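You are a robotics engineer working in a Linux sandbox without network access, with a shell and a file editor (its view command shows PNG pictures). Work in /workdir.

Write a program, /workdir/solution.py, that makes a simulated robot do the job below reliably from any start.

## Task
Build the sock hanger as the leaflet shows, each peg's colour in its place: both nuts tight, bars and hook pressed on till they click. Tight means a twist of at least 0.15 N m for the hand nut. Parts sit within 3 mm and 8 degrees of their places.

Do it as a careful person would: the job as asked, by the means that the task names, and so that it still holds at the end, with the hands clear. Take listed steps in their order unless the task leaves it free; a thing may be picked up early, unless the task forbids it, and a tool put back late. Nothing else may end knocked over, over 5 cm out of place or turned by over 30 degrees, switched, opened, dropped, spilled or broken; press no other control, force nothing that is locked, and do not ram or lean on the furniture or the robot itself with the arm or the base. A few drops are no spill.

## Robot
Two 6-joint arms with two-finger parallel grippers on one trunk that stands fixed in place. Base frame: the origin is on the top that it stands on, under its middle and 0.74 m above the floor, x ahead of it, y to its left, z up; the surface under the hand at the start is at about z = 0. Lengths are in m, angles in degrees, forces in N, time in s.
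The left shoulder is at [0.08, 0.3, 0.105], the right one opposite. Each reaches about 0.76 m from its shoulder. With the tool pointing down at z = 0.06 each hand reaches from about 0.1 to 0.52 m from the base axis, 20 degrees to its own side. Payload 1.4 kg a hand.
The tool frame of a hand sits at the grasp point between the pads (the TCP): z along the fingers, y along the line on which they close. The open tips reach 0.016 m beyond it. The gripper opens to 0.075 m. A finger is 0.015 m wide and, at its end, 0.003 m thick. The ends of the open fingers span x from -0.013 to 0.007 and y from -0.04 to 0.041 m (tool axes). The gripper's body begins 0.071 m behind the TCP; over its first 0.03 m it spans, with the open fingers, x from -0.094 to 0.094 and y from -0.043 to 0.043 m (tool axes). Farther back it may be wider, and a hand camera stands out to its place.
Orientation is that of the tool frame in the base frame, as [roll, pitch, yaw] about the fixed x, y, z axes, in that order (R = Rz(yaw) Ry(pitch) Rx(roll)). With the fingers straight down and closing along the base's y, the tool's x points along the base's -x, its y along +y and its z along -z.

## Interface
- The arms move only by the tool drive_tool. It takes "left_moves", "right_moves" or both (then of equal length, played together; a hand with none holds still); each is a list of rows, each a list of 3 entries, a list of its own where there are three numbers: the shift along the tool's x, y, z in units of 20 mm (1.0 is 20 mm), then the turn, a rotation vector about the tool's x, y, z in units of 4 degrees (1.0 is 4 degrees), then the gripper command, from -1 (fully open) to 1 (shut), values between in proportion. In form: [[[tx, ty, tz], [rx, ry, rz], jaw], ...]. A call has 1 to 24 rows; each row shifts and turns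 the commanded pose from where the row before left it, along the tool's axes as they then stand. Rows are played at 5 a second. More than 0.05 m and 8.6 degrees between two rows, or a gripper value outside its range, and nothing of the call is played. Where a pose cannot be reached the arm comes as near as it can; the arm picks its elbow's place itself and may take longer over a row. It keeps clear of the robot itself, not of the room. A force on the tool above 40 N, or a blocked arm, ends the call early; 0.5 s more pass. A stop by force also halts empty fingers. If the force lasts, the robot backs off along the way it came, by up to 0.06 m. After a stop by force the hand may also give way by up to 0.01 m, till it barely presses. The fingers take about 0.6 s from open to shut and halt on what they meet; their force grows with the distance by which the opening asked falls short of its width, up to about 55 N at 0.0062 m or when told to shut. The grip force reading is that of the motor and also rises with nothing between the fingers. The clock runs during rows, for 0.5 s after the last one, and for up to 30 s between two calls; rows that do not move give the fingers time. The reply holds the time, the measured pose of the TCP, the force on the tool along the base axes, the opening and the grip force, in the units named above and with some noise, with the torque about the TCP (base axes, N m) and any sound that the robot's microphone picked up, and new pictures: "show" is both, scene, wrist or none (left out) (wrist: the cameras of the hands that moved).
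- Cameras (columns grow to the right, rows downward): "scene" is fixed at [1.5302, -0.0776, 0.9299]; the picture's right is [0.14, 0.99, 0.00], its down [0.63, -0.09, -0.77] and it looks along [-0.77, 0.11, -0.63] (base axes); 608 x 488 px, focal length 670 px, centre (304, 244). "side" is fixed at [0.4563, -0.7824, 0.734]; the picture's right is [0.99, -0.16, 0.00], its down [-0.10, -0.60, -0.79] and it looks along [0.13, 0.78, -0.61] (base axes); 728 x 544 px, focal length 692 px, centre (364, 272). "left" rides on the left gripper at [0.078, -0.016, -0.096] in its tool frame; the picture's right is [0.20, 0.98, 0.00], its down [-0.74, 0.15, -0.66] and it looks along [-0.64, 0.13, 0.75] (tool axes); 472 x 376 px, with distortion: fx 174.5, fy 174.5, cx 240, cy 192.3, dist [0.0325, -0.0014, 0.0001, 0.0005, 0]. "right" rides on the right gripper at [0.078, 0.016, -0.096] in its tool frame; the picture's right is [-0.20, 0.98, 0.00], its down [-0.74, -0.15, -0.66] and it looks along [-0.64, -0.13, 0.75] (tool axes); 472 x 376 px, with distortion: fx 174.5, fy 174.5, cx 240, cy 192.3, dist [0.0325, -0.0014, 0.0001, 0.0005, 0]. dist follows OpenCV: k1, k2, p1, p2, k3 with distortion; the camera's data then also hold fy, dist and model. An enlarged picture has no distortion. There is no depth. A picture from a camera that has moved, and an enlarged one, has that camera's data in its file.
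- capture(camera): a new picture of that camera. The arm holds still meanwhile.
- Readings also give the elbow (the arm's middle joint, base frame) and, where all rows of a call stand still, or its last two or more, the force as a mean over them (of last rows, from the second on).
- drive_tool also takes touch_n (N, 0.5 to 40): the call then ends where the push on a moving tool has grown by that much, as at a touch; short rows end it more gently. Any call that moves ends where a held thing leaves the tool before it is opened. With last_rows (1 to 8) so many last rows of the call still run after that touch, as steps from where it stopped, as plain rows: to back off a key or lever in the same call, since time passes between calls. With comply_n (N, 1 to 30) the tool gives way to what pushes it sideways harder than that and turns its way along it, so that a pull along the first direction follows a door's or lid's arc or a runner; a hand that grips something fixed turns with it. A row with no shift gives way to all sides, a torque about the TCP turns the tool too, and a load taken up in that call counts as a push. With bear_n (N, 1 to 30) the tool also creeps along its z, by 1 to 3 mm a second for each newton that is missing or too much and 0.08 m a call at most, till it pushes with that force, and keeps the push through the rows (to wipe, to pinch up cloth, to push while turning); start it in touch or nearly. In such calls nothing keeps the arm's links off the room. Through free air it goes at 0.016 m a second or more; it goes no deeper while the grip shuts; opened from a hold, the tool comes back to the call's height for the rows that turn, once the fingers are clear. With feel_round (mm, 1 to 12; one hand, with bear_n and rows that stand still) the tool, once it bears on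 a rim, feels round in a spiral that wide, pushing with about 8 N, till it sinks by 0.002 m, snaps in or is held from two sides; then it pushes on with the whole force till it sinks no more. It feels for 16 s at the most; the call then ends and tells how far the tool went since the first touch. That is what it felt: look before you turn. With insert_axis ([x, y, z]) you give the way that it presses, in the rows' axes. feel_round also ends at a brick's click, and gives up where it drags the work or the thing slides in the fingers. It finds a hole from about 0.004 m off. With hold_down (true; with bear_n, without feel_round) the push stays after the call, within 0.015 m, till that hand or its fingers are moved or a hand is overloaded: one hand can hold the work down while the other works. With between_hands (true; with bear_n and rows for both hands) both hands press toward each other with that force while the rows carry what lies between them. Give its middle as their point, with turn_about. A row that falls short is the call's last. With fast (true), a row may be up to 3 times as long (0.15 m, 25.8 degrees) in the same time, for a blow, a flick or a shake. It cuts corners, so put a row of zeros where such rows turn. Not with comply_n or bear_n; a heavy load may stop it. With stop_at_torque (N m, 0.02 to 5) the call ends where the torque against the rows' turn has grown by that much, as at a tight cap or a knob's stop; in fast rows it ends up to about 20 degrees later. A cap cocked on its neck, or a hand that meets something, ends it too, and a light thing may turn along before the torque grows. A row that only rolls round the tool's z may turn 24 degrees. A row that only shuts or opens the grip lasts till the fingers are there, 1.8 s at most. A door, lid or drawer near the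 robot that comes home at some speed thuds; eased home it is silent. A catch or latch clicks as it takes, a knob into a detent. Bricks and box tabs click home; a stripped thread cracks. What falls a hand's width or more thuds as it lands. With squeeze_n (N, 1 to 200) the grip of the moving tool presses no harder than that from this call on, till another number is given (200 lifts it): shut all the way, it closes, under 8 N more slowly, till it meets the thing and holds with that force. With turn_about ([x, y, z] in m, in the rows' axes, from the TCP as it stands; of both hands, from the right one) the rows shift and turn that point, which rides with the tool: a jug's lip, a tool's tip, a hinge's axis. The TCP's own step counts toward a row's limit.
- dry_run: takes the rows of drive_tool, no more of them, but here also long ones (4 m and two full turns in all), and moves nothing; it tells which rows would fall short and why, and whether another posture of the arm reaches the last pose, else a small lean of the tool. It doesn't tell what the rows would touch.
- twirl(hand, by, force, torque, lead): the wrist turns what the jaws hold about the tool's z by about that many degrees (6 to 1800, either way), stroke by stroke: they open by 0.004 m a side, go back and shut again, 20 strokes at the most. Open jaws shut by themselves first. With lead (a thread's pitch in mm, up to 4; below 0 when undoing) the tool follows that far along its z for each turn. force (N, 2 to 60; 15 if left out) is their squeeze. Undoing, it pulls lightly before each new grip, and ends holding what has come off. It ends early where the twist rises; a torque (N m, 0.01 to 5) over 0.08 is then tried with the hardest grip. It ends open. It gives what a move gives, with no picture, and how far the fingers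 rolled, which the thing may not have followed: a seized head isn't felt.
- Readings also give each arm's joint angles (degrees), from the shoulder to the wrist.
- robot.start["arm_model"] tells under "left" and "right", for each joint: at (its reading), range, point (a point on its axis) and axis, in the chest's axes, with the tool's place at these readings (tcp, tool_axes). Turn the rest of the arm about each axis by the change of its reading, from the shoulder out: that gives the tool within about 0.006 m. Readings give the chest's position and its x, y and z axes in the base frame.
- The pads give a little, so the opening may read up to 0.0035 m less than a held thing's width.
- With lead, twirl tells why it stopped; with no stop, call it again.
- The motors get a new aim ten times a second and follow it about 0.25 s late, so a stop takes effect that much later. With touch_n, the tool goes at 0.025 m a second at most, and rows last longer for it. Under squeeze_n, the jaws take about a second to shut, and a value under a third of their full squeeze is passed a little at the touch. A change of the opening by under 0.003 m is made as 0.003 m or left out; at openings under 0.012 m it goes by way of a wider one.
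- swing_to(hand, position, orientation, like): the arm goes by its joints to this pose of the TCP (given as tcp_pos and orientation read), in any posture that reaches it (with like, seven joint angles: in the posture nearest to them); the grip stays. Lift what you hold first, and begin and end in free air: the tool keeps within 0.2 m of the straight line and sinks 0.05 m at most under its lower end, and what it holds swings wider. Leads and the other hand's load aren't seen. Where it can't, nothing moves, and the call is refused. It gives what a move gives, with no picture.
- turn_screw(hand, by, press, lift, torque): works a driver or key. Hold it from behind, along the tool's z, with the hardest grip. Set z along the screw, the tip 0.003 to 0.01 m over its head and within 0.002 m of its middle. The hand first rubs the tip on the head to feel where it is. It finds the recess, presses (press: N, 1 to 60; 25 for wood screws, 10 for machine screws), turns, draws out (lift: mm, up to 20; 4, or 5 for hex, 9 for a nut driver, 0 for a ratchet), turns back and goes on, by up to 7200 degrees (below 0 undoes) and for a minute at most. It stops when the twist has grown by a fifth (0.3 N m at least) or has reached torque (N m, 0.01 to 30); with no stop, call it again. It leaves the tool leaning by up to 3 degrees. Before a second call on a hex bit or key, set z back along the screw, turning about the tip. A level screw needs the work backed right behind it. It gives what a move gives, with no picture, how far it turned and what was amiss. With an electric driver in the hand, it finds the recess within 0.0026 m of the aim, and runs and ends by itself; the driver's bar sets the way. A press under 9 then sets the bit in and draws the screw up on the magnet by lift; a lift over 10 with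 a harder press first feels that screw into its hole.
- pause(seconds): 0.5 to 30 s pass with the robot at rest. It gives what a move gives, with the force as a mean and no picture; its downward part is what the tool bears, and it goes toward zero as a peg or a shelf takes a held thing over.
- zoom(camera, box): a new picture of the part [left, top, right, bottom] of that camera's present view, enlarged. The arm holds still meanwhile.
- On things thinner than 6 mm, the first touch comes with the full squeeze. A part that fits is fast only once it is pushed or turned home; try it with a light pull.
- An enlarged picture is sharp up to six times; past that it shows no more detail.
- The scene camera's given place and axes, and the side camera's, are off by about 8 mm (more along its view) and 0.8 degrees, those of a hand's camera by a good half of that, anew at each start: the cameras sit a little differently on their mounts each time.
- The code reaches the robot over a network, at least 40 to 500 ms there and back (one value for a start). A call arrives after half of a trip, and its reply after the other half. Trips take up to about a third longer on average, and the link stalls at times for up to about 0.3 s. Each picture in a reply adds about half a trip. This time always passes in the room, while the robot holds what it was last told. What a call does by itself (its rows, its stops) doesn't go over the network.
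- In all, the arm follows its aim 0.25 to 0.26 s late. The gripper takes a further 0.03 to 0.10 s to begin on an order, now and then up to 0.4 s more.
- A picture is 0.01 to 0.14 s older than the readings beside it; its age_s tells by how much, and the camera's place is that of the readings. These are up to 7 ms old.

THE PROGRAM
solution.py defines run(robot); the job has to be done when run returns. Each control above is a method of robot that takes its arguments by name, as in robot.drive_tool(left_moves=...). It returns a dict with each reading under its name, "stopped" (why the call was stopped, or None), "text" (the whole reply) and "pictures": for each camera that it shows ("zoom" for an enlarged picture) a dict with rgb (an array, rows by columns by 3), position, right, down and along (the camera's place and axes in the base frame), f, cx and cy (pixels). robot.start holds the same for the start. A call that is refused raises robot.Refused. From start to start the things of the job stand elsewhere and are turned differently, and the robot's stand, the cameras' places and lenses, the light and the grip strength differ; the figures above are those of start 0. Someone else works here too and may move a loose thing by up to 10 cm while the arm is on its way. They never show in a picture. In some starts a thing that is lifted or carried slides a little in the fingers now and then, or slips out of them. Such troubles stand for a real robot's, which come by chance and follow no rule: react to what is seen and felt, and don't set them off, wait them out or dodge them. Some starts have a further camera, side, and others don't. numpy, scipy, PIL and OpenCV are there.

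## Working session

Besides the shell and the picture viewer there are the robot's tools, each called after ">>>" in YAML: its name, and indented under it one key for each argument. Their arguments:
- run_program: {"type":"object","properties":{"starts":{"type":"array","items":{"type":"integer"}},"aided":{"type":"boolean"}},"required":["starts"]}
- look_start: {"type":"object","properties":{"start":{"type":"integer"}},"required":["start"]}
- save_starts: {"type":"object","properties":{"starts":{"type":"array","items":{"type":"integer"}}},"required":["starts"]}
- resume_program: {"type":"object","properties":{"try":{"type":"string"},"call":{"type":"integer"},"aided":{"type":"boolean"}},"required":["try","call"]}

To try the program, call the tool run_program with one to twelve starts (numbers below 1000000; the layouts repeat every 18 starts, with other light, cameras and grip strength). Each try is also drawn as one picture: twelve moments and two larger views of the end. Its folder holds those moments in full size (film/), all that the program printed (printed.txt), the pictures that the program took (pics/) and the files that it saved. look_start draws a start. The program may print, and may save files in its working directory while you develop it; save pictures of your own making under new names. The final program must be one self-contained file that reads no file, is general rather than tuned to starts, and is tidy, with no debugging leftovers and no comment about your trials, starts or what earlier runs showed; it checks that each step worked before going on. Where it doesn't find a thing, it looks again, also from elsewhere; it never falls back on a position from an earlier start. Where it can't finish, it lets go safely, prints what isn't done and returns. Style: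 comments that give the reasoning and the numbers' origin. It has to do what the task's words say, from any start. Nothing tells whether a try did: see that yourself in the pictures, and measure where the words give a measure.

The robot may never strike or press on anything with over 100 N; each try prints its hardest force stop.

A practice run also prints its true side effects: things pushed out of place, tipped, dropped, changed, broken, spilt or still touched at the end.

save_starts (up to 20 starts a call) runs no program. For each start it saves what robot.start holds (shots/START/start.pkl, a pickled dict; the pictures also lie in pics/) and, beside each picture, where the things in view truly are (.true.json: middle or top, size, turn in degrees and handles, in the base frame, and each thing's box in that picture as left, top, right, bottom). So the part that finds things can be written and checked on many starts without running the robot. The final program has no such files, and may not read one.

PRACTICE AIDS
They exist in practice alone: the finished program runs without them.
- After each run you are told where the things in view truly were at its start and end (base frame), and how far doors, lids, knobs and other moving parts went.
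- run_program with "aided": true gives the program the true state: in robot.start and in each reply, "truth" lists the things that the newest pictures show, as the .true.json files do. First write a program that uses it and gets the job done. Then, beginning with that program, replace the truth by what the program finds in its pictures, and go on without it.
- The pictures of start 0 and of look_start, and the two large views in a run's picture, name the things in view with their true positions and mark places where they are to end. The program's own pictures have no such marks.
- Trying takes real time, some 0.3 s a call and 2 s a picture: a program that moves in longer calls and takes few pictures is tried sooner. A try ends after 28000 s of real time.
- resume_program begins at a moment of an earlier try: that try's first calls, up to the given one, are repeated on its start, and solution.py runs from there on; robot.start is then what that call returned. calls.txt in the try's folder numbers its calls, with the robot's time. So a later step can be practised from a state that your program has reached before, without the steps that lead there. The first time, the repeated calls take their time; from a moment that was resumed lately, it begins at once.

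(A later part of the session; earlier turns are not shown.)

```bash
cd /workdir; cat src/80_handling.py | sed -n 331,620p
```

```text
        T = part.world() @ hold.reach
        arm.slide(arm.raised(T, 5 * MM))
        self.keep(self.look(arm, region, attempts=2))
        arm.settle(T)
        say('  grip', (arm.hand.T - T)[:3, 3] @ KIT[:3, :3] * 1e3)
        arm.set_jaws(0, 7)  # slowly at first, or a long part that the jaws turn is flung round
        if hard:
            arm.set_jaws(0, 200)
        if not -4.2 * MM < arm.width - hold.width < 3 * MM:  # the pads give by up to 3.5 mm
            raise Trouble(f'the jaws did not close on the {part.name}')

    def take(self, arm, start, hold):
        """A peg can wedge in its slot and take the tray along. So it is drawn out in a grip so light that it
        can turn between the pads, and by stages; if the hand stays behind, it is let down again."""
        part, stages = start.part, (0.018, 0.036) if start.entry > 0.03 else ()
        self.grip(arm, part, hold, hard=not stages)
        self.attach(arm, part, hold)
        T = arm.hand.T
        for height in stages:
            arm.slide(shift(z=height) @ T)
            say('  lift', height, (arm.hand.T - T)[:3, 3] @ KIT[:3, :3] * 1e3, pose_step(T, arm.hand.T)[3:] / DEG, arm.force)
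            if np.linalg.norm(pose_step(T, arm.hand.T)[3:]) > 4 * DEG:
                arm.slide(T, 0.3, free=False)
                self.detach(arm, start.base)
                raise Trouble(f'the {part.name} sticks in its slot')
        arm.slide(shift(z=start.rise) @ T if start.entry else arm.raised(T, start.rise))
        if stages:
            arm.set_jaws(0, 200)

    # --- placing

    def watch(self, arm, base, point, doubt=1.0, cameras=1, pressed=False):
        """Finds the load in the hand, and the hand against what is to take it."""
        part, holders = arm.load, base.chain()[:-2]
        base.cov = spread(0.2, (0.1, 0.1, 0.25))
        self.spine.cov = spine_doubt(part) + pressed * spread((0, 0, 1.4), (1, 0.25, 0))
        self.tray.cov = spread((0.2, 0.2, 1.4), 0.05)
        axes = block_diag(part.T[:3, :3], part.T[:3, :3])
        slid = axes.T @ spread((5, 0.5, 5), (1, 9, 1)) @ axes  # it can slide and turn along the pads
        for part.cov, attempts in ((spread(doubt, doubt), 1), (slid + spread(1, 1), 2 if pressed else 4)):
            fit = self.look(arm, cube(point, 0.045), [part] + (holders or [self.tray] * pressed), part, cameras, pressed, attempts)
            if fit.agrees() and fit.shows(part, 0.6):
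                return fit
            fit.undo()
        raise Trouble(f'the {part.name} is not seen in the hand')

    def eased(self, arm, T):
        """The tool's pose that has the load at T. A peg's tip has so much play that the peg may lean
        about it, if that eases the arm."""
        if arm.load.name not in COLOURS:
            return self.carrying(arm, T)
        tip, axis = shift(z=-PEG_LENGTH * MM), arm.load.T[1, :3]
        leans = np.array([0, -1, 1, -2, 2, -3, 3, -4, 4, -5, 5, -6, 6])
        tools = np.array([self.carrying(arm, T @ tip @ pose(rot_exp(axis * lean * DEG)) @ inv(tip)) for lean in leans])
        return tools[np.argmin(self.strain(arm, tools[:, None]) + (leans / (1.5 + abs(axis[0]))) ** 2)]

    def enter(self, arm, end):
        """Lowers the load a little way into its place. Each move scatters by about as much as the
        parts have play, so it may take some tries. The arm is so soft that a miss does no harm,
        and a look shows by how much it missed."""
        part, base, aside, mark = arm.load, end.base, np.zeros(2), np.zeros(2)
        tip = -PEG_LENGTH * MM * UP * (part.name in COLOURS)
        mouth = apply(base.world() @ end.goal, 0.5 * end.entry * UP)
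        shallow = end.entry - end.drop < 0.01
        deep = 6 * MM if shallow else 3.5 * MM  # a part that is let go less far in can tip off

        def over(height):
            """The load keeps the lean that it needs at 7 mm and above."""
            T = self.eased(arm, base.world() @ shift(*aside + mark, end.entry + max(height, 7 * MM)) @ end.goal)
            return shift(*base.world()[:3, 2] * min(height - 7 * MM, 0)) @ T

        def stands():
            return apply(inv(base.world()) @ part.world(), tip) - apply(end.goal, tip) - end.entry * UP

        def peck(cameras):
            """Where the load is seen to get. The joints trail by about as much as it is to go in, so the aim is
            lowered till the hand has come down, and again if the load is seen to stick near the mouth."""
            for depth in (7, 10, 12, 15) if shallow else (7, 11, 15):
                arm.nudge(over(-depth * MM), free=False)
                if stands()[2] < -3.5 * MM or depth == 15:
                    say('  read', stands() * 1e3)
                    fit = self.watch(arm, base, mouth, cameras=cameras, pressed=True)
                    seen = stands()
                    say('  peck', depth, 'seen', seen * 1e3, pose_step(base.world() @ end.goal, part.world())[3:] / DEG, 'base', pose_step(fit.priors[-1], fit.free[-1].T) * MMD)
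                    fit.undo()
                    if not -deep < seen[2] < -0.7 * MM:
                        break
            return seen

        self.travel(arm, over(APPROACH))
        self.keep(self.watch(arm, base, mouth, 2.5))
        if end.entry == 0:
            return arm.slide(over(-MM), 0.3, free=False)
        for attempt in range(18):
            # A view can be off by 2 mm, so later tries use all cameras, and their mark spirals outward.
            cameras, mark = 1 + (attempt > 0), 0.65 * MM * math.sqrt(max(attempt - 2, 0)) * rot_z(2.4 * attempt)[:2, 0]
            arm.nudge(over(7 * MM))
            if attempt % 4 == 1 or attempt == 0 or part.name in COLOURS:
                self.keep(self.watch(arm, base, mouth, cameras=cameras))
            say('  over', stands() * 1e3, 'aside', aside * 1e3, 'roll', round(rot_log(self.spine.T[:3, :3])[0] / DEG, 1), 'crook', round(crook(arm.q) / DEG))
            seen = peck(cameras)
            if seen[2] < 0.5 * MM - deep:
                break
            aside -= np.clip(seen[:2] - mark, -3 * MM, 3 * MM) * max(0.6 - 0.1 * attempt, 0.3)
        else:
            raise Trouble(f'the {part.name} did not go in')
        if not shallow:
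            T = self.carrying(arm, end.world())
            arm.slide(T if arm.kin.margin(arm.joints(T)) > 0 else self.eased(arm, end.world()), 0.3, free=False)
        say('  down', pose_step(base.world() @ end.goal, part.world()) * MMD, arm.force)

    def leave(self, arm, end):
        part = arm.load
        self.enter(arm, end)
        self.detach(arm, end.base)
        part.T = end.goal.copy()
        self.back_off(arm, opening_for(arm.held + 2 * MM))
        self.check(arm, part)

    def back_off(self, arm, opening):
        arm.bear()
        arm.set_jaws(max(opening, arm.width))
        with contextlib.suppress(Trouble):
            arm.slide(arm.hover(arm.hand.T))

    def check(self, arm, part):
        """Looks whether a part that was just let go sits about where it is thought to."""
        loose = [self.spine] if self.spine in part.chain() else []
        part.cov = spread((1, 1, 4), 1.5) if loose else standing(1.5, 2) if lean_of(part.T) < DEG else spread(2, 4)
        self.spine.cov = spine_doubt(part)
        fit = self.look(arm, cube(apply(part.world(), part.shape.middle), 0.06), [part] + loose, part)
        say(part.name, pose_step(fit.priors[-1 - len(loose)], part.T) * MMD, 'spine', pose_step(shift(z=.088), self.spine.T) * MMD)
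        if not self.keep(fit, part):
            raise Trouble(f'the {part.name} is not where it was left')

    def sits(self, part, end):
        """Whether a part is at an end: nuts and push fits stay up on their mates till they are driven home."""
        miss = pose_step(end.base.world() @ end.goal, part.world())
        if part.name == 'nut':
            miss[3:] = lean_of(inv(end.base.world()) @ part.world()), 0, 0
        slack = 3 * MM if end.entry else 8 * MM
        return np.hypot(*miss[:2]) < slack and -4 * MM < miss[2] < PROUD.get(part.name, 3) * MM and np.linalg.norm(miss[3:]) < 8 * DEG

    # --- mishaps

    def put_down(self, arm):
        """Lowers whatever the hand holds till it touches, and lets go."""
        if arm.load is not None:
            T = arm.load.world()
            with contextlib.suppress(Trouble):
                arm.slide(shift(z=-T[2, 3] - arm.load.shape.lowest(T[2, :3])) @ arm.hand.T, 0.3, free=False, touch_n=6)
        if arm.load is not None:
            self.detach(arm, ROOM)
        self.back_off(arm, opening_for(arm.held + 0.01))

    def unload(self, arm, stations=()):
        """Draws the load clear of things and leaves it where it can be taken anew, if need be just as it hangs.
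        Returns whether it was then seen there."""
        part = arm.load
        try:
            for _ in range(5):
                if self.gaps(arm, arm.joints()[None], arm.width, load=part).min() < 6 * MM:
                    arm.slide(arm.raised(arm.hand.T, 0.015), 0.3)
            self.leave(arm, self.easiest(arm, list(stations) + self.relays(part.name)))
            return True
        except Trouble as trouble:
            print(trouble)
            say('TROUBLE2', trouble)
        with contextlib.suppress(Trouble):
            if arm.load is not None:
                spot = self.easiest(arm, self.spots(part.name, part.world()[:3, :3]))
                self.travel(arm, self.carrying(arm, shift(z=APPROACH) @ spot.world()))
        self.put_down(arm)
        return False

    def relocate(self, part):
        """Finds a part anew; it may be in its place, or part of the way in."""
        seats = [(end.base, shift(z=height * MM) @ end.goal) for end in self.ends[part] for height in range(PROUD.get(part.name, 1))]
        self.refind(part, seats + [(part.parent, part.T)])

    def bring(self, parts, ends):
        """Brings one of the parts to one of the ends, whatever goes wrong on the way, and returns it."""
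        for _ in range(14):
            for part, end in itertools.product(parts, ends):
                if self.sits(part, end):
                    part.T, part.parent, self.ends[part] = inv(end.base.world()) @ part.world(), end.base, ends
                    return part
            arm, start, hold, end = self.way(parts, ends)
            part = start.part
            parts, self.ends[part] = [part], ends
            try:
                self.rest(self.other(arm))
                self.take(arm, start, hold)
                self.leave(arm, end)
                if hold not in HOLDS[part.name] or (end in ends and not self.sits(part, end)):
                    self.relocate(part)  # it may have toppled either way
            except Trouble as trouble:
                print(trouble)
                say('TROUBLE', trouble)
                hold.cost += 2  # so that the same mishap isn't met again and again
                if arm.load is None:
                    self.back_off(arm, hold.opening)
                    self.relocate(part)
                elif not self.unload(arm, [Station(start.base, start.goal)] if start.entry == 0 and lean_of(start.goal) < DEG else []):
                    self.relocate(part)
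        raise Trouble(f'the {parts[0].name} did not get to its place')

    def restore(self, part):
        """Makes sure that a part which was brought to its place is still there."""
        self.relocate(part)
        self.bring([part], self.ends[part])

    # --- pressing

    def press_hold(self, arm, part, urge):
        """A hold in which the arm is at ease and, the more so the greater the urge, strong."""
        def merit(hold):
            strain = self.full_strain(arm, Station(part.parent, part.T, -APPROACH, part=part), hold)
            if strain == math.inf:
                return -strain
            return urge * arm.strength(arm.joints(part.world() @ hold.T), inv(hold.T)[:3, 3]) - strain - hold.cost

        best, hold = best_of([(merit(hold), hold) for hold in PRESS_HOLDS[part.name]])
        if best == -math.inf:
            raise Trouble(f'the {arm.side} arm can\'t get at the {part.name} to press it')
        say('press', arm.side, part.name, tilt(hold.T)[:2], round(best, 1), arm.strength(arm.joints(part.world() @ hold.T), inv(hold.T)[:3, 3]), round(crook(arm.joints(part.world() @ hold.T)) / DEG))
        return hold

    def press(self, team, urge):
        """Each arm of a team pushes its part home till it snaps; meanwhile the other one bears down
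        a little as a counterweight."""
        pushes, holds = {}, {arm: self.press_hold(arm, part, urge) for arm, part in team.items()}
        for arm in self.arms:
            if arm not in team:
                self.rest(arm)
        try:
            for arm, part in team.items():
                self.grip(arm, part, holds[arm])
                pushes[part] = Push(arm, apply(part.world(), 0.005 * UP), wrap(yaw_of(part.T), math.pi))
            for force in (1.5, 4):
                for push in pushes.values():
                    push.to(force)
            for part, push in pushes.items():
                push.home(part in self.fast)
            for force in (1.5, 0):
                for push in pushes.values():
                    push.to(force)
        finally:
            self.fast |= {part for part, push in pushes.items() if push.snapped}
            for arm in team:
                arm.bear()
                arm.set_jaws(holds[arm].opening)
            for arm in team:
                self.back_off(arm, holds[arm].opening)

    # --- turning

    def stroke(self, arm, nut, stud):
        """The longest clockwise stroke round a nut, as tool poses about the foot of its stud.
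        The wrist can't stand upright this far out, so the slanting hand has to swing round the stud."""
        headings = math.degrees(math.atan2(*(stud - arm.kin.base)[1::-1])) + np.arange(90, -91, -3)
        best = []
        for tilt in range(45, 66, 4):
            tools = np.array([grasp(np.array([0, 0, PLATE + 11]), heading, tilt) for heading in headings])
            joints = arm.joints(shift(*stud) @ tools)
            free = (arm.kin.margin(joints) > 5 * DEG) & (crook(joints) > 42 * DEG)  # a straighter arm scatters in height
            if free.any():
                free[free] = self.gaps(arm, joints[free], NUT_OPENING, [nut] + self.other(arm).bodies(), reach=0.012).min(1) > 4 * MM
            for run in np.split(np.arange(len(tools)), np.nonzero(np.diff(free))[0] + 1):
                if free[run[0]] and len(run) > len(best) + 1:
                    best = tools[run]
        return best

    def turn(self, arm, tools, squeeze, pace, **options):
        """One stroke: grips, turns, opens and swings back. Returns how far it turned, and whether the twist stopped it."""
        arm.settle(tools[0], 2 * MM, 4)
        arm.set_jaws(0, squeeze)
        if abs(arm.width - 0.0205) > 2.5 * MM:
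            arm.set_jaws(NUT_OPENING)
            raise Trouble('the jaws did not close on the nut')
        start = arm.hand.T
        arm.bear(1.2 * UP)  # else the scatter in height could lift the light hanger off its cradle
        reply = arm.follow(arm.joints(tools @ inv(tools[0]) @ start), pace, free=False, **options)
        turned = -yaw_of(arm.hand.T @ inv(start))
        say('  turn', squeeze, round(turned / DEG), arm.width, arm.torque, reply['stopped'], [k for k in reply if k.startswith('stop')])
        arm.bear()
        arm.set_jaws(NUT_OPENING)
        arm.follow(arm.joints(tools[:max(2, round(turned / (3 * DEG)) + 1)][::-1]), 1.25)
        return turned, 'the torque grew' in str(reply['stopped'])
```

```bash
cd /workdir; cat src/75_finding.py
```

```text
# ---------------------------------------------------------------- finding things

def paint_distance(features, paint):
    """How unlike a paint each colour is, in standard deviations. Shade and sheen change the
    brightness and the saturation much, but the hue hardly at all."""
    nominal = PAINT_FEATURES[paint]
    vivid = np.linalg.norm(nominal[..., 1:], axis=-1)
    hue, off = unit(nominal[..., 1:]), features - nominal * (1, 0.8, 0.8)
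    along = np.sum(off[..., 1:] * hue, -1)
    across = np.linalg.norm(off[..., 1:] - along[..., None] * hue, axis=-1)
    return np.sqrt((off[..., 0] / (0.11 + 0.28 * vivid)) ** 2 + (along / (0.05 + 0.18 * vivid)) ** 2 + (across / 0.05) ** 2)


class Clues:
    """A view at a third of its size, beside what the known things would look like in it."""

    def __init__(self, view, known=()):
        self.view, self.features = view, view.features(1.0)[1::3, 1::3]
        grid = np.stack(np.meshgrid(*(np.arange(1, size, 3) for size in view.size)), -1)
        self.rays = view.rays(grid.reshape(-1, 2))
        self.depth, self.paint = np.full(grid.shape[:2], np.inf), np.full(grid.shape[:2], -1)
        self.explain(list(known) + view.shades)
        mat = self.paint == PAINTS.index('mat')
        if mat.mean() > 0.02:  # the mat is a neutral grey, so it shows the camera's colour cast
            self.features = self.features - np.median(self.features[mat] - PAINT_FEATURES[self.paint[mat]], 0) * np.float32([0, 1, 1])

    def explain(self, bodies):
        depth, paint = (hit.reshape(self.depth.shape) for hit in first_hits(bodies, self.view.eye.world()[:3, 3], self.rays))
        self.paint, self.depth = np.where(depth < self.depth, paint, self.paint), np.minimum(depth, self.depth)

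    def seek(self, paint):
        """Rates each pixel, from -1 to 1, for showing this paint rather than what is known to be there."""
        paint = PAINTS.index(paint)
        known = np.where(self.paint < 0, 2.5, np.minimum(paint_distance(self.features, self.paint), 3))
        for ground in ('mat', 'table'):  # these shine, so they are compared with themselves, as a whole and nearby
            mask = self.paint == PAINTS.index(ground)
            if mask.any():
                blur = self.view.f / 3 * 0.02 / np.median(self.depth[mask])
                near = cv2.GaussianBlur(np.dstack([self.features, mask]) * mask[..., None], (0, 0), blur)[mask]
                usual = np.array(np.broadcast_arrays(np.median(self.features[mask], 0), near[:, :3] / near[:, 3:]))
                known[mask] = np.minimum(np.linalg.norm(self.features[mask] - usual, axis=2).min(0) / 0.07, 3)
        self.rating = np.clip(np.maximum(known, 1.2) - np.maximum(paint_distance(self.features, paint), 1.2), -0.4, 1)
        alike = cv2.dilate((self.paint == paint).astype(np.uint8), np.ones((3, 3))) > 0
        self.rating[alike] = np.minimum(self.rating[alike], 0)
        wide = cv2.GaussianBlur(self.rating, (0, 0), self.view.f / 3 * 0.025 / np.median(self.depth[self.paint >= 0]))
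        self.rating -= np.clip(2 * wide - 0.3, 0, np.maximum(self.rating, 0))  # no part is as big as a table or an arm

    def rate(self, points):
        """The rating at each point, or 0 where it can't be seen."""
        local = apply(inv(self.view.eye.world()), points).astype(np.float32)
        at = np.floor((self.view.centre + 0.5 + self.view.f * local[..., :2] / np.maximum(local[..., 2:], 0.01)) / 3).astype(int)
        inside = np.all((at >= 0) & (at < self.rating.shape[::-1]), -1)
        column, row = np.moveaxis(at * inside[..., None], -1, 0)
        return self.rating[row, column] * (inside & (np.linalg.norm(local, axis=-1) < self.depth[row, column] + 4 * MM))


def merits(clues, Ts, points, weights=1.0):
    """How well the views agree with a thing's points, for each of a batch of its poses."""
    out = []
    for batch in np.array_split(Ts, len(Ts) // 4000 + 1):
        placed = points @ batch[:, :3, :3].transpose(0, 2, 1) + batch[:, None, :3, 3]
        out.append(sum(clue.rate(placed) for clue in clues))
    return np.mean(np.concatenate(out) * weights, 1)


def likeness(clues, Ts, name):
    """The merits of poses of a part. Its lit side tells most: in the shade, grey is as dark as the mat."""
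    points, normals = CORES[name]
    lit = np.clip(Ts[:, 2, :3] @ normals.T + 0.25, 0, 1)
    return merits(clues, Ts, points, lit / lit.mean(1, keepdims=True))


def apart(places, merit, distance, most):
    """Indices of the best places, no two of them close together."""
    picks, left = [], np.argsort(-merit)
    while len(left) and len(picks) < most:
        picks.append(left[0])
        left = left[np.linalg.norm(places[left] - places[left[0]], axis=1) > distance]
    return picks


def core_points(shape, count=120):
    """Points just under the surface of a shape, and the way out from each."""
    points = np.random.default_rng(0).uniform(shape.low, shape.high, (40000, 3))
    points = points[np.abs(shape.gap(points) + 1.2 * MM) < 0.7 * MM][:count]
    return points, unit(shape.gap(points[:, None] + 2.5 * MM * np.eye(3)) - shape.gap(points[:, None] - 2.5 * MM * np.eye(3)))


def patch(x, y, counts):
    """Points (m) of a grid over a level oblong (mm), and points 15 mm outside its rim."""
    xs, ys = (np.linspace(low + 15, high - 15, count) for (low, high), count in zip((x, y), counts))
    inside = [(a, b, 0) for a in xs for b in ys]
    outside = [(a, b, 0) for a in xs for b in (y[0] - 15, y[1] + 15)] + [(a, b, 0) for a in (x[0] - 15, x[1] + 15) for b in ys]
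    return np.array(inside + outside) * MM, np.r_[np.ones(len(inside)), -np.ones(len(outside))]


def bar_marks():
    """Patches on each long face of a bar, at the hub and at the eyes: the face's normal, nine points of the
    patch and then six on the shank beside it, and whether the patch is a hole."""
    for normal, y in itertools.product(turns(1, np.arange(4) * 90 * DEG)[:, :, 2], (-BAR_EYE, 0, BAR_EYE)):
        flank, across = abs(normal[0]) > 0.5, np.cross(normal, (0, 1, 0))
        depth, shank = ((9.85 if y else 8.5), 6.45) if flank else (BEAM / 2, BEAM / 2)
        rows = [(depth, y + k * (4 if y else 2)) for k in (-1, 0, 1)] + [(shank, 0.72 * y + k * (3 if y else 16)) for k in (-1, 1)]
        points = [out * normal + (0, along, BEAM / 2) + k * across for out, along in rows for k in (-2, 0, 2)]
        yield normal, np.array(points) * MM, not flank and (y != 0 or normal[2] < 0)


BAR_MARKS = list(bar_marks())
PAGE = LEAFLET_BOARD @ pose(rot_z(math.pi) @ rot_x(90 * DEG))  # x to the reader's right, y up the page
SEATS = {'spine': [shift(z=SPINE_TOP * MM)],
         **dict.fromkeys(COLOURS, [shift(x * MM, k * RACK_PITCH * MM, RACK_TOP * MM) for x in RACK_ROWS for k in range(-2, 3)])}
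KIT_LIST = ['spine'] + 4 * ['blue'] + 4 * ['yellow'] + 2 * ['red'] + 4 * ['bar'] + 2 * ['nut'] + ['post', 'hook']
RESTS = np.array([np.eye(3), rot_x(math.pi), rot_x(90 * DEG), rot_x(-90 * DEG), rot_y(90 * DEG), rot_y(-90 * DEG)])
CELL = 3 * MM
CELLS = np.stack(np.meshgrid(np.arange(-0.5, 0.47, CELL), np.arange(-0.36, 0.19, CELL), [0.0], indexing='ij'), -1)[:, :, 0]
ON_MAT = np.all(np.abs(CELLS[..., :2]) < (0.37, 0.128), -1)
UNKNOWN_SHAPE = Shape([box(about(0, 740), about(0, 255), (0, SPINE_TOP + STUD_HEIGHT), 'clear', lines='none')])
# Postures with the hand off the tray and over the bare table, against which the black fingers show well.
ASIDE = {'left': [np.array([swing, -20, 95, 72, 0, 0]) * DEG for swing in (60, 40)],
         'right': [np.array([-40, -25, 75, pitch, yaw, 0]) * DEG for pitch, yaw in ((76, 0), (60, -15), (60, 15))]}
CORES = {name: core_points(SHAPES[name]) for name in KIT_LIST}
EYES = [[(x, BAR_EYE), (x, -BAR_EYE), (-x, -BAR_EYE), (-x, BAR_EYE)] for x in TENONS[::-1]] + [[(SPINE_EYE, 0), (-SPINE_EYE, 0)]]
PLAN_MIDDLE, PLAN_SCALE = np.array([100.8, 44.6]), 0.364
PART_PAINTS = {'spine': 'white', 'bar': 'teal', 'nut': 'orange', 'post': 'grey', 'hook': 'white', **{c: c for c in COLOURS}}


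def spine_doubt(part=None):
    """The spine has little play in its cradle, but the weight of one peg rolls it by up to 6 degrees."""
    if part is not None and part.name in COLOURS:
        return spread((0.5, 0.7, 0.7), (2.5, 0.15, 0.1))
    return spread((0.5, 0.3, 0.4), (0.4, 0.15, 0.1))


class Finder(Cell):
    def named(self, name, parent):
        return [thing for thing in self.things if thing.name == name and thing.parent is parent]

    # --- looking

    def sight(self, camera, part):
        """How many points of a part's outline a fixed camera would show, enlarged."""
        width, height = 6 * camera.size
        picture = {'rgb': np.broadcast_to(0, (height, width, 3)), 'f': 6 * camera.f, 'cx': width / 2, 'cy': height / 2}
        return Outline(View(picture, camera.frame), part, self.scene(), 6).plain.sum()

    def look(self, arm, region, free=(), witness=None, cameras=1, pressed=False, attempts=4):
        """Fits the hand and the free things to its camera's view of a region, and to the views of
        the fixed cameras that show most of the `witness`: the one lacks depth, the others detail."""
        fixed = [] if witness is None else sorted(self.fixed, key=lambda camera: -self.sight(camera, witness))[:cameras]
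        steady = [] if pressed else self.kit()
        bodies = [thing for thing in self.things if thing in steady or set(thing.chain()) & set(free)]
        shots = [(camera, np.r_[region, apply(witness.world(), witness.shape.corners)]) for camera in fixed]
        return self.fit([(arm.camera, region)] + shots, list(free), bodies, attempts)

    def lookout(self, arm, point, earlier=()):
        """A pose of the hand, well clear of things, from which its camera sees a point past the
        fingers; if it can be, from another side than from the `earlier` places."""
        outward = math.atan2(*(point - arm.kin.base)[1::-1])
        best, others = (-math.inf, None), [body for body in self.scene() if body not in arm.bodies()]
        for turn, tilt, distance in itertools.product((0, -30, 30, -60, 60), (0, 15, 30, 45, 60), (0.25, 0.33, 0.42, 0.55)):
            rot = pointing(outward + turn * DEG, tilt * DEG)
            sight = rot @ rot_y(-17 * DEG)[:, 2]  # the middle of what the hand leaves free of the picture
            place = point - distance * sight
            T = pose(rot, place - rot @ arm.camera.frame.T[:3, 3])
            joints = arm.joints(T)[None]
            if arm.kin.margin(joints) < 8 * DEG:
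                continue
            hidden = first_hits(others, place, unit(cube(point, 0.015) - place))[0] < distance - 0.04
            again = sum(max(0, sight @ unit(point - other)) ** 12 for other in earlier)
            merit = -8 * distance - abs(turn) / 100 - 4 * hidden.mean() - 4 * again
            if merit > best[0] and self.gaps(arm, joints, 0.03, self.other(arm).bodies(), reach=0.04).min() > 0.035:
                best = (merit, T)
        return best

    # --- the tray and the leaflet

    def standing_places(self, clues, face, size, counts, most):
        """The likeliest poses of a big thing that stands on the table within the arms' reach and
        turns an oblong face to the camera."""
        points, weights = patch(*size, counts)
        points, clues = apply(face, points), [clues]
        x, y, yaw = np.reshape(np.meshgrid(np.arange(0.1, 0.8, 0.03), np.arange(-0.6, 0.7, 0.03), np.arange(0, 360, 8) * DEG), (3, -1))
        Ts = poses(turns(2, yaw), np.c_[x, y, 0 * x])
        Ts = Ts[np.sum((Ts @ face)[:, :3, 2] * unit(clues[0].view.eye.T[:3, 3] - Ts[:, :3, 3]), 1) > 0.15]
        for size in (1, 0.6, 0.3):
            best = Ts[np.argsort(-merits(clues, Ts, points, weights))[:300]]
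            jitter = self.random.standard_normal((15, 300, 3)) * size
            Ts = (best @ poses(turns(2, jitter[..., 2] * 3 * DEG), jitter * (0.012, 0.012, 0))).reshape(-1, 4, 4)
        ends = np.c_[Ts[:, :2, 3], 0.2 * Ts[:, :2, 0]]
        return Ts[apart(ends, merits(clues, Ts, points, weights), 0.02, most)]

    def find_tray(self, camera):
        """The mat is a dark oblong on the light table; the holders on it tell its ends apart."""
        clues = Clues(self.snap(camera))
        clues.rating = np.clip((np.percentile(clues.features[..., 0], 85) - 0.22 - clues.features[..., 0]) / 0.1, -1, 1)
        tray, told, best = Frame(np.eye(4), standing(10, 1.5), None, SHAPES['tray'], 'tray'), camera.frame.T, (0.45, None)
        for T in self.standing_places(clues, np.eye(4), (about(0, 740), about(0, 255)), (10, 4), 2):
            for turn in (0, math.pi):
                tray.T = T @ pose(rot_z(turn))
                support = Fit([clues.view], [tray], self.scene() + [tray], [camera.frame, tray]).solve().support()[0]
                best = best_of([best, (support, tray.T, camera.frame.T)])
                camera.frame.T = told
        say('tray', camera.name, best[0])
        return None if best[1] is None else best[1:]

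    def find_leaflet(self, guesses=()):
        """The page is light and has print all over it. From behind, it is found only near one of the guesses."""
        clues = [Clues(self.snap(camera), self.stand) for camera in self.fixed]
        for clue in clues:
            light = clue.view.features(0.6)[..., 0]
            paper = cv2.morphologyEx(light, cv2.MORPH_CLOSE, np.ones((7, 7)))
            near = clue.view.f * 0.02 / np.linalg.norm(clue.view.eye.T[:3, 3] - self.tray.T[:3, 3])
            ink = cv2.GaussianBlur(((paper - light > 0.06) & (paper > np.percentile(light, 85) - 0.15)).astype(np.float32), (0, 0), near)
            clue.rating = np.clip(np.minimum((paper - np.percentile(light, 85) + 0.2) / 0.08, ink / 0.04 - 1), -1, 1)[1::3, 1::3]
        leaflet, best = Frame(np.eye(4), standing(15, 4), None, SHAPES['leaflet'], 'leaflet'), (0.55, None)
        pages = [self.standing_places(clue, PAGE, (about(0, LEAFLET_WIDTH), (0, LEAFLET_SLOPE)), (7, 5), 10) for clue in clues]
        for leaflet.T in itertools.chain(guesses, *pages):
            support, count = Fit([clue.view for clue in clues], [leaflet], self.scene() + [leaflet], [leaflet]).solve().support()
            best = best_of([best, (support * min(1, count / 100), leaflet.T)])
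        say('leaflet', best[0])
        return best[1]

    def pin_to_robot(self):
        """The fixed cameras' places are told to some 2 cm. The arms' feet, whose places are
        exact, show by how much they, and with them the tray, have to be shifted."""
        robot = Frame(shift(*self.tray.T[:2, 3]), standing(20, 0.8))
        feet = [Frame(inv(robot.T) @ arm.foot.T, None, robot, FOOT_SHAPE) for arm in self.arms]
        scene = self.things + feet + [body for arm in self.arms for body in arm.bodies()]
        for camera in self.fixed:
            view = self.snap(camera, cube(self.arms[0].foot.T[:3, 3] * (1, 1, 0), (0.09, 0.15, 0.02)))
            fit = Fit([view], feet, scene, [robot]).solve(24)
            say('pin', *fit.support(), fit.strayed() * MMD)
            if fit.support()[0] > 0.42:  # the feet show a good half of their outline; a wrong fit finds a third
< truncated lines 236-243 >
...s = [apply(self.leaflet.T @ PAGE, [(np.array(eye) * PLAN_SCALE + PLAN_MIDDLE + (dx, dy)).tolist() + [0]
                                               for eye in eyes for dx in (-1, 1) for dy in (-2, 2)] * np.full(3, MM))
                 for eyes in EYES]
        view = self.snap(camera, np.concatenate([cube(spot, 0.02) for spot in np.concatenate(spots)]))
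        seen = [cv2.remap(view.features(0.8), view.pixels(points)[None].astype(np.float32), None, cv2.INTER_LINEAR) for points in spots]
        unlike = {order: [np.median(paint_distance(features, PAINTS.index(paint))) for features, paint in zip(seen, order)]
                  for order in itertools.permutations(COLOURS)}
        best, second = sorted(unlike, key=lambda order: sum(unlike[order]))[:2]
        say('colours', best, np.array(unlike[best]), np.array(unlike[second]))
        return best if max(unlike[best]) < 3.5 and sum(unlike[second]) > sum(unlike[best]) + 3 else None

    # --- the parts

    def relief(self):
        """The height of what a part could lie on, over the cells of the tray's surroundings:
        once for all known things, and once without the high ones, under which a part can roll."""
        above = apply(self.tray.T, 100 * UP)
        rays = unit(apply(self.tray.T, CELLS.reshape(-1, 3)) - above)
        top = np.maximum(above[2] + rays[:, 2] * first_hits(self.things, above, rays)[0], 0).reshape(CELLS.shape[:2])
        return np.array([top, np.where(top > 0.04, MAT_TOP * MM, top)])

    def guesses(self, name, clues, area, rests):
        """Likely poses of a loose part in an area of the cells. Poses are drawn at random round the
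        spots where the views agree on its colour, let down on what lies there, and the fittest breed."""
        shape, relief, to_tray, out = SHAPES[name], self.relief(), inv(self.tray.T), []

        def dropped(Ts, layer):
            skin = apply(to_tray, SKINS[name] @ Ts[:, :3, :3].transpose(0, 2, 1) + Ts[:, None, :3, 3])
            cell = np.clip(np.rint((skin - CELLS[0, 0])[..., :2] / CELL).astype(int), 0, np.array(CELLS.shape[:2]) - 1)
            Ts[:, 2, 3] += np.max(relief[layer, cell[..., 0], cell[..., 1]] - skin[..., 2], 1) + shape.r.max()
            return Ts

        def drawn(seed, count):
            rot = turns(2, self.random.uniform(0, 2 * math.pi, count)) @ self.random.choice(rests, count)
            at_seed = np.einsum('nij,nj->ni', rot, self.random.choice(CORES[name][0], count))
            return dropped(poses(rot, spots[seed] - at_seed + self.random.normal(0, 3 * MM, (count, 3))), layers[seed])

        heights = np.arange(6 * MM, max(shape.high[2] - shape.low[2], 0.02), 0.01)
        some = area & np.all(np.indices(area.shape) % 2, 0)
        spots = CELLS[some] + UP * (relief[:, None, some, None] + heights[:, None, None])
        layers, spots = np.repeat((0, 1), spots[0].size // 3), apply(self.tray.T, spots.reshape(-1, 3))
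        merit = merits(clues, poses(np.eye(3), spots), cube(np.zeros(3), 3 * MM)[[0, 3, 5, 6]]) + 0.01 * layers
        seeds = apart(spots, merit, 0.02, 30)
        promise = np.array([likeness(clues, drawn(seed, 250), name).max() for seed in seeds])
        for seed in np.array(seeds)[apart(spots[seeds], promise, max(0.025, 0.5 * shape.radius), 5)]:
            Ts = drawn(seed, 1500)
            for size in 0.7 ** np.arange(6):
                best = Ts[np.argsort(-likeness(clues, Ts, name))[:40]]
                steps = self.random.normal(0, size * 4 * MM, (8, 40, 3))
                rot = turns(2, 2 * steps[..., 2] / shape.radius) @ best[:, :3, :3]
                young = poses(rot, best[:, :3, 3] + (best[:, :3, :3] - rot) @ shape.middle + steps)
                Ts = np.r_[best, dropped(young.reshape(-1, 4, 4), layers[seed])]
                if size > 0.6:
                    out += list(Ts[apart(Ts[:, :3, :3].reshape(-1, 9), likeness(clues, Ts, name), 1.5, 3)[1:]])
            out.append(Ts[np.argmax(likeness(clues, Ts, name))])
        return np.reshape(out, (-1, 4, 4))

    def proof(self, part, clues):
        """Fits a part to the views' edges, and rates it by these and by its colour."""
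        fit = Fit([clue.view for clue in clues], [part], self.things + self.stand + [part], [part]).solve()
        return fit.rating() + 0.3 * min(1.0, likeness(clues, part.T[None], part.name)[0])

    def likeliest(self, name, clues, near=np.zeros(3), reach=math.inf, enough=0.85, seats=()):
        """The rating and pose of the part of this kind that the views show best among what is not yet known.
        A true pose rates about 1 and a false one about 0.5. Of poses that fit about as well, the plainest
        wins: in a seat, upright, level, askew."""
        for clue in clues:
            clue.seek(PART_PAINTS[name])
        part, found = Frame(np.eye(4), spread(0.4, 0.5), None, SHAPES[name], name), [(0.0, None)]
        seats = np.array(list(seats) + [self.tray.T @ seat for seat in SEATS.get(name, ())])
        if len(seats):
            part.T = seat = seats[np.argmax(likeness(clues, seats, name))]
            rating = self.proof(part, clues)
            found.append((rating + 0.15 * (rating > 0.65), seat))
        around = np.linalg.norm(apply(self.tray.T, CELLS)[..., :2] - near[:2], axis=2) < reach
        turn = 3 * MM / part.shape.radius / DEG
        for area, upright in itertools.product((around & ON_MAT, around & ~ON_MAT), (True, False)):
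            if area.sum() < 20 or best_of(found)[0] > enough:
                continue
            Ts, level = self.guesses(name, clues, area, RESTS[:1] if upright else RESTS[1:]), []
            for part.T in Ts[np.argsort(-likeness(clues, Ts, name))[:10]]:
                axes = block_diag(part.T[:3, :3], part.T[:3, :3])
                part.cov = axes.T @ standing(2.5, turn) @ axes
                level.append((self.proof(part, clues) + 0.06 + 0.06 * upright, part.T))
            found += level
            part.cov = spread(2.5, 1.5 * turn)
            for _, part.T in sorted(level, key=lambda entry: -entry[0])[:4 * (best_of(found)[0] < enough)]:
                found.append((self.proof(part, clues), part.T))
        say('locate', name, round(best_of(found)[0], 2), None if len(found) == 1 else pose_step(self.tray.world(), best_of(found)[1]) * MMD)
        return best_of(found)

    def hole_merit(self, bar, view):
        """How well a view bears out a bar's holes, which differ from the faces round them by 0.2 or more."""
        merit, T, eye = 0.0, bar.world(), view.eye.world()[:3, 3]
        others = [body for body in self.scene() + view.shades if body is not bar]
        for normal, points, holed in BAR_MARKS:
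            sight, pixels = apply(T, points) - eye, view.pixels(apply(T, points))
            facing = -unit(sight[4]) @ T[:3, :3] @ normal
            if facing > 0.3 and np.all((pixels > 0) & (pixels < view.size)) and np.all(first_hits(others, eye, unit(sight))[0] > np.linalg.norm(sight, axis=1)):
                seen = cv2.remap(view.features(0.9), pixels[None].astype(np.float32), None, cv2.INTER_LINEAR)[0]
                contrast = np.median(np.linalg.norm(seen[:9] - np.median(seen[9:], 0), axis=1))
                HM.append((holed, round(facing, 2), round(float(contrast), 2)))
                merit += facing * min(contrast / 0.11 - 1, 1) * (1 if holed else -1)
        return merit

    def tell_roll(self, bar, views):
        """A bar's outline is much the same on whichever face it lies; its eyes and its socket tell which is up."""
        first, middle, found = bar.T, shift(z=BEAM / 2 * MM), []
        views = views + [self.snap(camera, apply(bar.world(), bar.shape.corners)) for camera in self.fixed]
        for quarter in range(4):
            bar.T, bar.cov = first @ middle @ pose(rot_y(quarter * 90 * DEG)) @ inv(middle), spread(1.5, (0.7, 3, 0.7))
            edges = Fit(views, [bar], self.scene() + [bar], [bar]).solve().rating()
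            merit = sum(self.hole_merit(bar, view) for view in views) + 6 * edges
            found.append((merit, bar.T) if quarter else (merit + 0.5 * (lean_of(first) < DEG), first))
        say('roll', np.array([merit for merit, _ in found]))
        bar.T = best_of(found)[1]

    def locate(self, name, clues, least, **limits):
        rating, T = self.likeliest(name, clues, **limits)
        if rating < least:
            return None
        part = self.add(name, inv(self.tray.T) @ T, self.tray)
        for clue in clues:
            clue.explain([part])
        return part

    def keepsake(self, view):
        """Clues from a view, which stay true when the arms move on."""
        view.eye = Frame(view.eye.world())
        view.shades = [Frame(body.world(), shape=body.shape) for arm in self.arms for body in arm.bodies()]
        return Clues(view, self.things + self.stand)

    def fixed_clues(self, regions, free=()):
        clues = []
        for camera in self.fixed:
            fit = self.fit([(camera, region) for region in regions], list(free), self.kit())
            self.keep(fit)
            clues += [self.keepsake(view) for view in fit.views]
        return clues

    def hand_clues(self, arms, point, size, earlier=()):
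        """Takes a hand to where it overlooks a point; what it sees of known things also calibrates it."""
        places = [clue.view.eye.T[:3, 3] for clue in earlier]
        _, T, arm = best_of([(*self.lookout(arm, point, places), arm) for arm in arms])
        if T is None:
            return []
        try:
            self.rest(self.other(arm))
            self.travel(arm, T, 0.03)
        except Trouble as trouble:
            print(trouble)
            return []
        fit = self.fit([(arm.camera, None), (arm.camera, cube(point, (size, size, 0.04)))], [], self.kit())
        self.keep(fit)
        return [self.keepsake(fit.views[1])]

    def find_furniture(self):
        """Finds the tray and the leaflet, and brings the fixed cameras into one frame with the tray."""
        seen = {camera: self.find_tray(camera) for camera in self.fixed}
        seen = {camera: result for camera, result in seen.items() if result}
        if not seen:
            return False
        self.things, self.fixed = [], list(seen)
        self.tray = self.add('tray', seen[self.fixed[0]][0])
        for camera, (tray, eye) in seen.items():
            camera.frame.T, camera.frame.cov = self.tray.T @ inv(tray) @ eye, spread((3, 3, 8), 0.3)
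        leaflet = self.find_leaflet()
        if leaflet is not None:
            self.leaflet = self.add('leaflet', leaflet)
        return leaflet is not None

    def survey(self):
        """Finds everything, and calibrates the hand cameras and the left arm on the way."""
        left, right = self.arms
        for posture in (left.joints(shift(z=0.04) @ left.hand.T), self.HOME['left'], None):
            if self.find_furniture():
                break
            if posture is None:
                raise Trouble('the tray and the leaflet are not both to be seen')
            self.travel(left, posture)
        self.pin_to_robot()

        # Till the parts are found, the arms keep out of the whole space that they could fill.
        self.stand.append(Frame(np.eye(4), None, self.tray, UNKNOWN_SHAPE))
        left.slide(shift(z=0.04) @ left.hand.T)
        right.slide(shift(0, -0.01, 0.03) @ right.hand.T)
        for arm in (right, left):
            if not any(self.travel(arm, posture) or self.find_mount(arm) for posture in ASIDE[arm.side]):
                raise Trouble(f'the {arm.side} camera does not show its fingers')

        on_tray = lambda x: apply(self.tray.T, (x, 0, 0.04))
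        clues = self.fixed_clues([apply(self.tray.T, cube((x, 0, 0.05), (0.2, 0.14, 0.05))) for x in (-0.2, 0.2)])
        missing = [name for name in KIT_LIST if name not in SEATS or not self.locate(name, clues, 0.85, reach=0)]
        for least, spots in ((0.85, (-0.3, 0.05)), (0.85, (-0.33,)), (0.82, (-0.1, -0.3)), (0.78, (0.2, -0.33))):
            for x in spots if missing else ():
                clues += self.hand_clues([left], on_tray(x), 0.13, clues)
            missing = [name for name in missing if not self.locate(name, clues, least)]
        self.stand.pop()
        if missing:
            raise Trouble('not found: ' + ', '.join(missing))
        self.spine = self.named('spine', self.tray)[0]

    def seek(self, part, seats):
        """Looks for a lost part in ever wider circles round where it last was."""
        clues, last = [], part.world()[:3, 3] * (1, 1, 0) + 0.05 * UP
        for least, size in ((0.85, 0.14), (0.75, 0.14), (0.7, 0.25), (0.62, 0.45)):
            limits = dict(near=last, reach=1.4 * size, enough=1.1)
            self.spine.cov = spine_doubt(part)
            clues += self.fixed_clues([cube(last, (size, size, 0.05))], [self.spine])
            rating, T = self.likeliest(part.name, clues, seats=[base.world() @ T for base, T in seats], **limits)
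            spot = (apply(T, part.shape.middle), part.shape.radius + 0.04) if rating > 0.65 else (last, size)
            clues += self.hand_clues(self.arms, *spot, clues)
            rating, T = self.likeliest(part.name, clues, seats=[base.world() @ T for base, T in seats], **limits)
            if rating > least:
                part.T, part.parent = inv(self.tray.T) @ T, self.tray
                if part.name == 'bar' and not any(np.allclose(T, base.world() @ seat) for base, seat in seats if base is self.spine):
                    self.tell_roll(part, [clue.view for clue in clues])
                return True
        return False

    def strays(self, things, region):
        """Those of the things that the fixed cameras don't show where they are thought to be."""
        views, out = [self.snap(camera, region) for camera in self.fixed], []
        for thing in things:
            thing.cov = spread(1.5, 1.5)
            fit = Fit(views, [thing], self.scene(), [thing]).solve()
            fit.undo()
            out += [] if fit.shows(thing, 0.45) else [thing]
        say('strays', [thing.name for thing in out])
        return out

    def refind(self, part, seats):
        """Finds a part that has slipped or been moved, which may be in one of the seats (a base and a pose
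        on it each), and then any loose neighbour that is no longer where it was."""
        self.things.remove(part)
        self.refit_tray()
        loose = [thing for thing in self.things if thing.parent is self.tray and thing is not self.spine]
        strays = self.strays(loose, cube(part.world()[:3, 3] * (1, 1, 0.4), (0.16, 0.16, 0.05)))
        self.things = [thing for thing in self.things if thing not in strays]
        found = self.seek(part, seats)
        self.things.append(part)
        for thing in strays:
            self.seek(thing, [(thing.parent, thing.T)])
            self.things.append(thing)
        if not found:
            raise Trouble(f'the {part.name} is not to be found')
```

```bash
cd /workdir; sed -n 1,135p src/70_cell.py; diff dev/src_041/85_job.py src/85_job.py | head -90
```

```text
# ---------------------------------------------------------------- the workplace

def cube(middle, half):
    return np.asarray(middle) + np.array(list(np.ndindex(2, 2, 2))) * 2 * np.asarray(half) - half


def spaced(path, step):
    """The same path of joints in even steps."""
    done = np.r_[0, np.cumsum(np.linalg.norm(np.diff(path, axis=0) * (1, 1, 1, 0.6, 0.6, 0.4), axis=1) + 1e-9)]
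    marks = np.linspace(0, done[-1], int(done[-1] / step) + 3)
    return np.transpose([np.interp(marks, done, column) for column in path.T])


def relaxed(path, faults):
    """Bends a path, like a taut string, away from where it has faults (Gauss-Newton)."""
    for turn in range(26):
        path = spaced(path, max(5 - 0.17 * turn, 2.2 - 0.02 * turn) * DEG)
        trials = path[1:-1, None] + 0.002 * np.eye(7, 6, -1)
        miss = faults(trials.reshape(-1, 6)).reshape(len(trials), 7, -1) + 4 * MM
        if turn > 15 and miss.max() < 2.5 * MM:
            break
        weight = (miss[:, :1] > 0) / np.sqrt(1 + np.sum(miss[:, :1] > 0, 2, keepdims=True))
        rates = (miss[:, 1:] - miss[:, :1]) / 0.002 * weight
        bend = np.diff(np.eye(len(path)), 2, axis=0)
        tension = 0.002 * np.kron(bend.T @ bend + 0.01 * np.eye(len(path)), np.eye(6))[6:-6, 6:-6]
        pull = (rates @ (miss[:, :1] * weight).transpose(0, 2, 1)).ravel() + 0.002 * (bend.T @ bend @ path)[1:-1].ravel()
        step = np.linalg.solve(block_diag(*(rates @ rates.transpose(0, 2, 1))) + tension + 0.001 * np.eye(len(pull)), pull)
        path[1:-1] -= np.clip(step, -5 * DEG, 5 * DEG).reshape(-1, 6)
    return path


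class Cell:
    """All that is known of the workplace, with the means to look at it and to move in it."""

    # Postures in which an arm is well out of the other one's way.
    HOME = {'left': np.array([-6, -25, 75, 76, 0, 0]) * DEG, 'right': np.array([-45, 20, 55, 80, 0, 0]) * DEG}

    def __init__(self, robot):
        self.robot, pictures = robot, robot.start['pictures']
        self.arms = [Arm(robot, side) for side in ('left', 'right')]
        self.fixed = [Camera(name, pictures[name], Frame(camera_pose(pictures[name]), spread((8, 8, 14), 0.8)))
                      for name in ('scene', 'side') if name in pictures]
        self.stand = [Frame(np.eye(4), shape=TRUNK_SHAPE, name='trunk')] + [arm.foot for arm in self.arms]
        self.things, self.random = [], np.random.default_rng(0)

    def add(self, name, T, parent=ROOM):
        self.things.append(Frame(T, None, parent, SHAPES[name], name))
        return self.things[-1]

    def other(self, arm):
        return self.arms[arm is self.arms[0]]

    def kit(self):
        return [thing for thing in self.things if thing.name != 'leaflet']

    def scene(self):
        return self.things + self.stand + [body for arm in self.arms for body in arm.bodies()]

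    # --- looking

    def snap(self, camera, points=None):
        """An enlarged picture of the region that holds these points (the whole view if left out)."""
        arm = next((arm for arm in self.arms if arm.camera is camera), None)
        if arm and crook(arm.q) < 40 * DEG:
            self.robot.pause(seconds=0.8)  # an outstretched arm quivers after a move
        box = [0, 0, *map(int, camera.size)] if points is None else camera.box_round(points)
        picture = self.robot.zoom(camera=camera.name, box=box)['pictures']['zoom']
        if arm:
            q = arm.kin.joints(camera_pose(picture) @ inv(arm.told_mount))
            arm.set_joints(q if np.all(np.abs(q - arm.q) < 2 * DEG) else arm.q)
        return View(picture, camera.frame)

    def refit_tray(self):
        """The tray slides a little under side loads, and more if something catches on it."""
        region = apply(self.tray.T, cube((0, 0, 0.06), (0.3, 0.12, 0.06)))
        views = [self.snap(camera, region) for camera in self.fixed]
        for doubt, tries in ((4, 1), (15, 4), (40, 6)):
            self.tray.cov = standing(doubt, doubt / 4)
            fit = Fit(views, self.kit(), self.scene(), [self.tray]).solve(tries)
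            say('tray', pose_step(fit.priors[0], self.tray.T) * MMD)
            if fit.agrees():
                return
            fit.undo()

    def fit(self, shots, free, bodies, attempts=4):
        """Takes pictures (each shot is a camera and a region), and fits the `free` frames to them, and with
        these the cameras and hands concerned. If the views don't bear that out, it waits till all is still
        and tries harder with new ones, then looks whether the tray has slid, then doubts the hands."""
        views = [self.snap(*shot) for shot in shots]
        eyes = [view.eye for view in views]
        arms = {arm: arm.cov for arm in self.arms if any(arm.hand in frame.chain() for frame in eyes + bodies)}
        free = [arm.hand for arm in arms] + [camera.frame for camera in self.fixed if camera.frame in eyes] + free
        unsure = any(np.trace(arm.hand.cov[:3, :3]) > (8 * MM) ** 2 for arm in arms)
        for attempt in range(attempts if arms else 2):
            if attempt == 1:
                self.robot.pause(seconds=1.5)
                views = [self.snap(*shot) for shot in shots]
            if attempt == 2:
                self.refit_tray()
            if attempt == 3:
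                views = views + [self.snap(arm.camera) for arm in arms if arm.camera.frame in eyes]
                for arm in arms:
                    arm.trust(arm.cov + arm.first_cov)
            fit = Fit(views, bodies, self.scene(), free).solve(5 if attempt or unsure else 1)
            if fit.agrees():
                return fit
            fit.undo()
        for arm, cov in arms.items():
            arm.trust(cov)
        return fit

    def keep(self, fit, body=None, least=0.4):
        """Undoes a fit that is not borne out or doesn't show the body. Else the hands and the fixed cameras
        are calibrated by it, though not beyond some tenths of a millimetre, as the shapes have their faults."""
        if not (fit.agrees() and fit.shows(body, least)):
            fit.undo()
            return False
        for arm in self.arms:
            if arm.hand in fit.free:
                info = np.linalg.inv(fit.cov_of(arm.hand) + spread(0.25, 0.1)) + 0.02 * np.linalg.inv(arm.hand.cov)
                arm.learn_place(fit.priors[fit.free.index(arm.hand)], np.linalg.inv(info))
        for camera in self.fixed:
            if camera.frame in fit.free:
                camera.frame.cov = fit.cov_of(camera.frame) + spread((0.3, 0.3, 1), 0.02)
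        return True

    def find_mount(self, arm):
        """The fingers, open and nearly shut, show where the camera truly sits on the hand."""
        for opening in (FULL_OPENING, 0.02):
            arm.set_jaws(opening)
            tips = np.concatenate([apply(finger.world(), cube((-0.02, 0, -0.012), (0.032, 0.014, 0.034))) for finger in arm.fingers])
            fit = Fit([self.snap(arm.camera, tips)], arm.fingers, self.scene(), [arm.camera.frame]).solve()
            if fit.support()[0] < 0.4:
14,15d13
<     leaflet = leaflet_home = None
< 
31,33c29,32
<         self.travel(arm, leaflet.T @ hold.hover, hold.opening)
<         if not self.see_leaflet(arm, standing(5, 1)):
<             raise Trouble('the leaflet is not where it was')
---
>         for height in (0.04, 0):  # the hand's camera is to pass close by the board, so it looks from afar first
>             self.travel(arm, arm.raised(leaflet.T @ hold.hover, height), hold.opening)
>             if not self.see_leaflet(arm, standing(5, 1)):
>                 raise Trouble('the leaflet is not where it was')
34a34,35
>         if self.leaflet_home is None:
>             self.leaflet_home = start
54c55,62
<         return start
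---
> 
>     def refind_leaflet(self):
>         last, steps = self.leaflet.world(), self.random.standard_normal((60, 3)) * np.linspace(0, 1, 60)[:, None]
>         guesses = poses(turns(2, yaw_of(last) + 15 * DEG * steps[:, 2]), (last[:3, 3] + 0.06 * steps) * (1, 1, 0))
>         self.things.remove(self.leaflet)
>         T = self.find_leaflet(guesses)
>         self.leaflet = self.add('leaflet', guesses[0] if T is None else T)
>         return T is not None
57,58c65
<         """Returns where the leaflet stood."""
<         arm, first = self.arms[0], self.leaflet.T
---
>         arm = self.arms[0]
71,73c78,79
<                 self.things.remove(self.leaflet)
<                 T = self.find_leaflet()
<                 self.leaflet = self.add('leaflet', self.leaflet.T if T is None else T)
---
>                 if not self.refind_leaflet():
>                     continue
76c82
<                 return first
---
>                 return
90c96,97
<         self.leaflet_home = self.move_leaflet([pose(rot_z(a * DEG), apply(self.arms[0].base(), (x, y, 0)) * (1, 1, 0)) @ shift(y=0.085) for a, x, y in ((11, 0.152, 0.568), (15, 0.15, 0.575))])
---
>         self.move_leaflet([pose(rot_z(turn * DEG), apply(self.arms[0].base(), (x, y, 0)) * (1, 1, 0)) @ shift(y=0.085)
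>                            for turn, x, y in ((11, 0.152, 0.568), (15, 0.15, 0.575))])
199c206
<     def finish(self):
---
>     def clear_hands(self):
202a210,219
>     def look_over(self):
>         """With the hands clear, makes sure that each part is still in its place."""
>         self.clear_hands()
>         region = apply(self.spine.world(), cube((0, 0, 0.02), (0.19, 0.1, 0.08)))
>         self.spine.cov = spread(0.7, (2.5, 0.2, 0.2))
>         self.keep(self.fit([(camera, region) for camera in self.fixed], [self.spine], self.kit()))
>         for part in self.strays([part for part in self.ends if self.spine in part.chain()], region):
>             self.restore(part)
>         self.clear_hands()
> 
213c230
<             self.finish()
---
>             self.clear_hands()
228a246
>                 ('looking the hanger over', self.look_over),
231c249
<                 ('drawing the hands back', self.finish)]
---
>                 ('the last look', self.look_over)]
242c260
<     except Trouble as trouble:
---
>     except Exception as trouble:  # whatever it is, the hands are not to be left holding something
```

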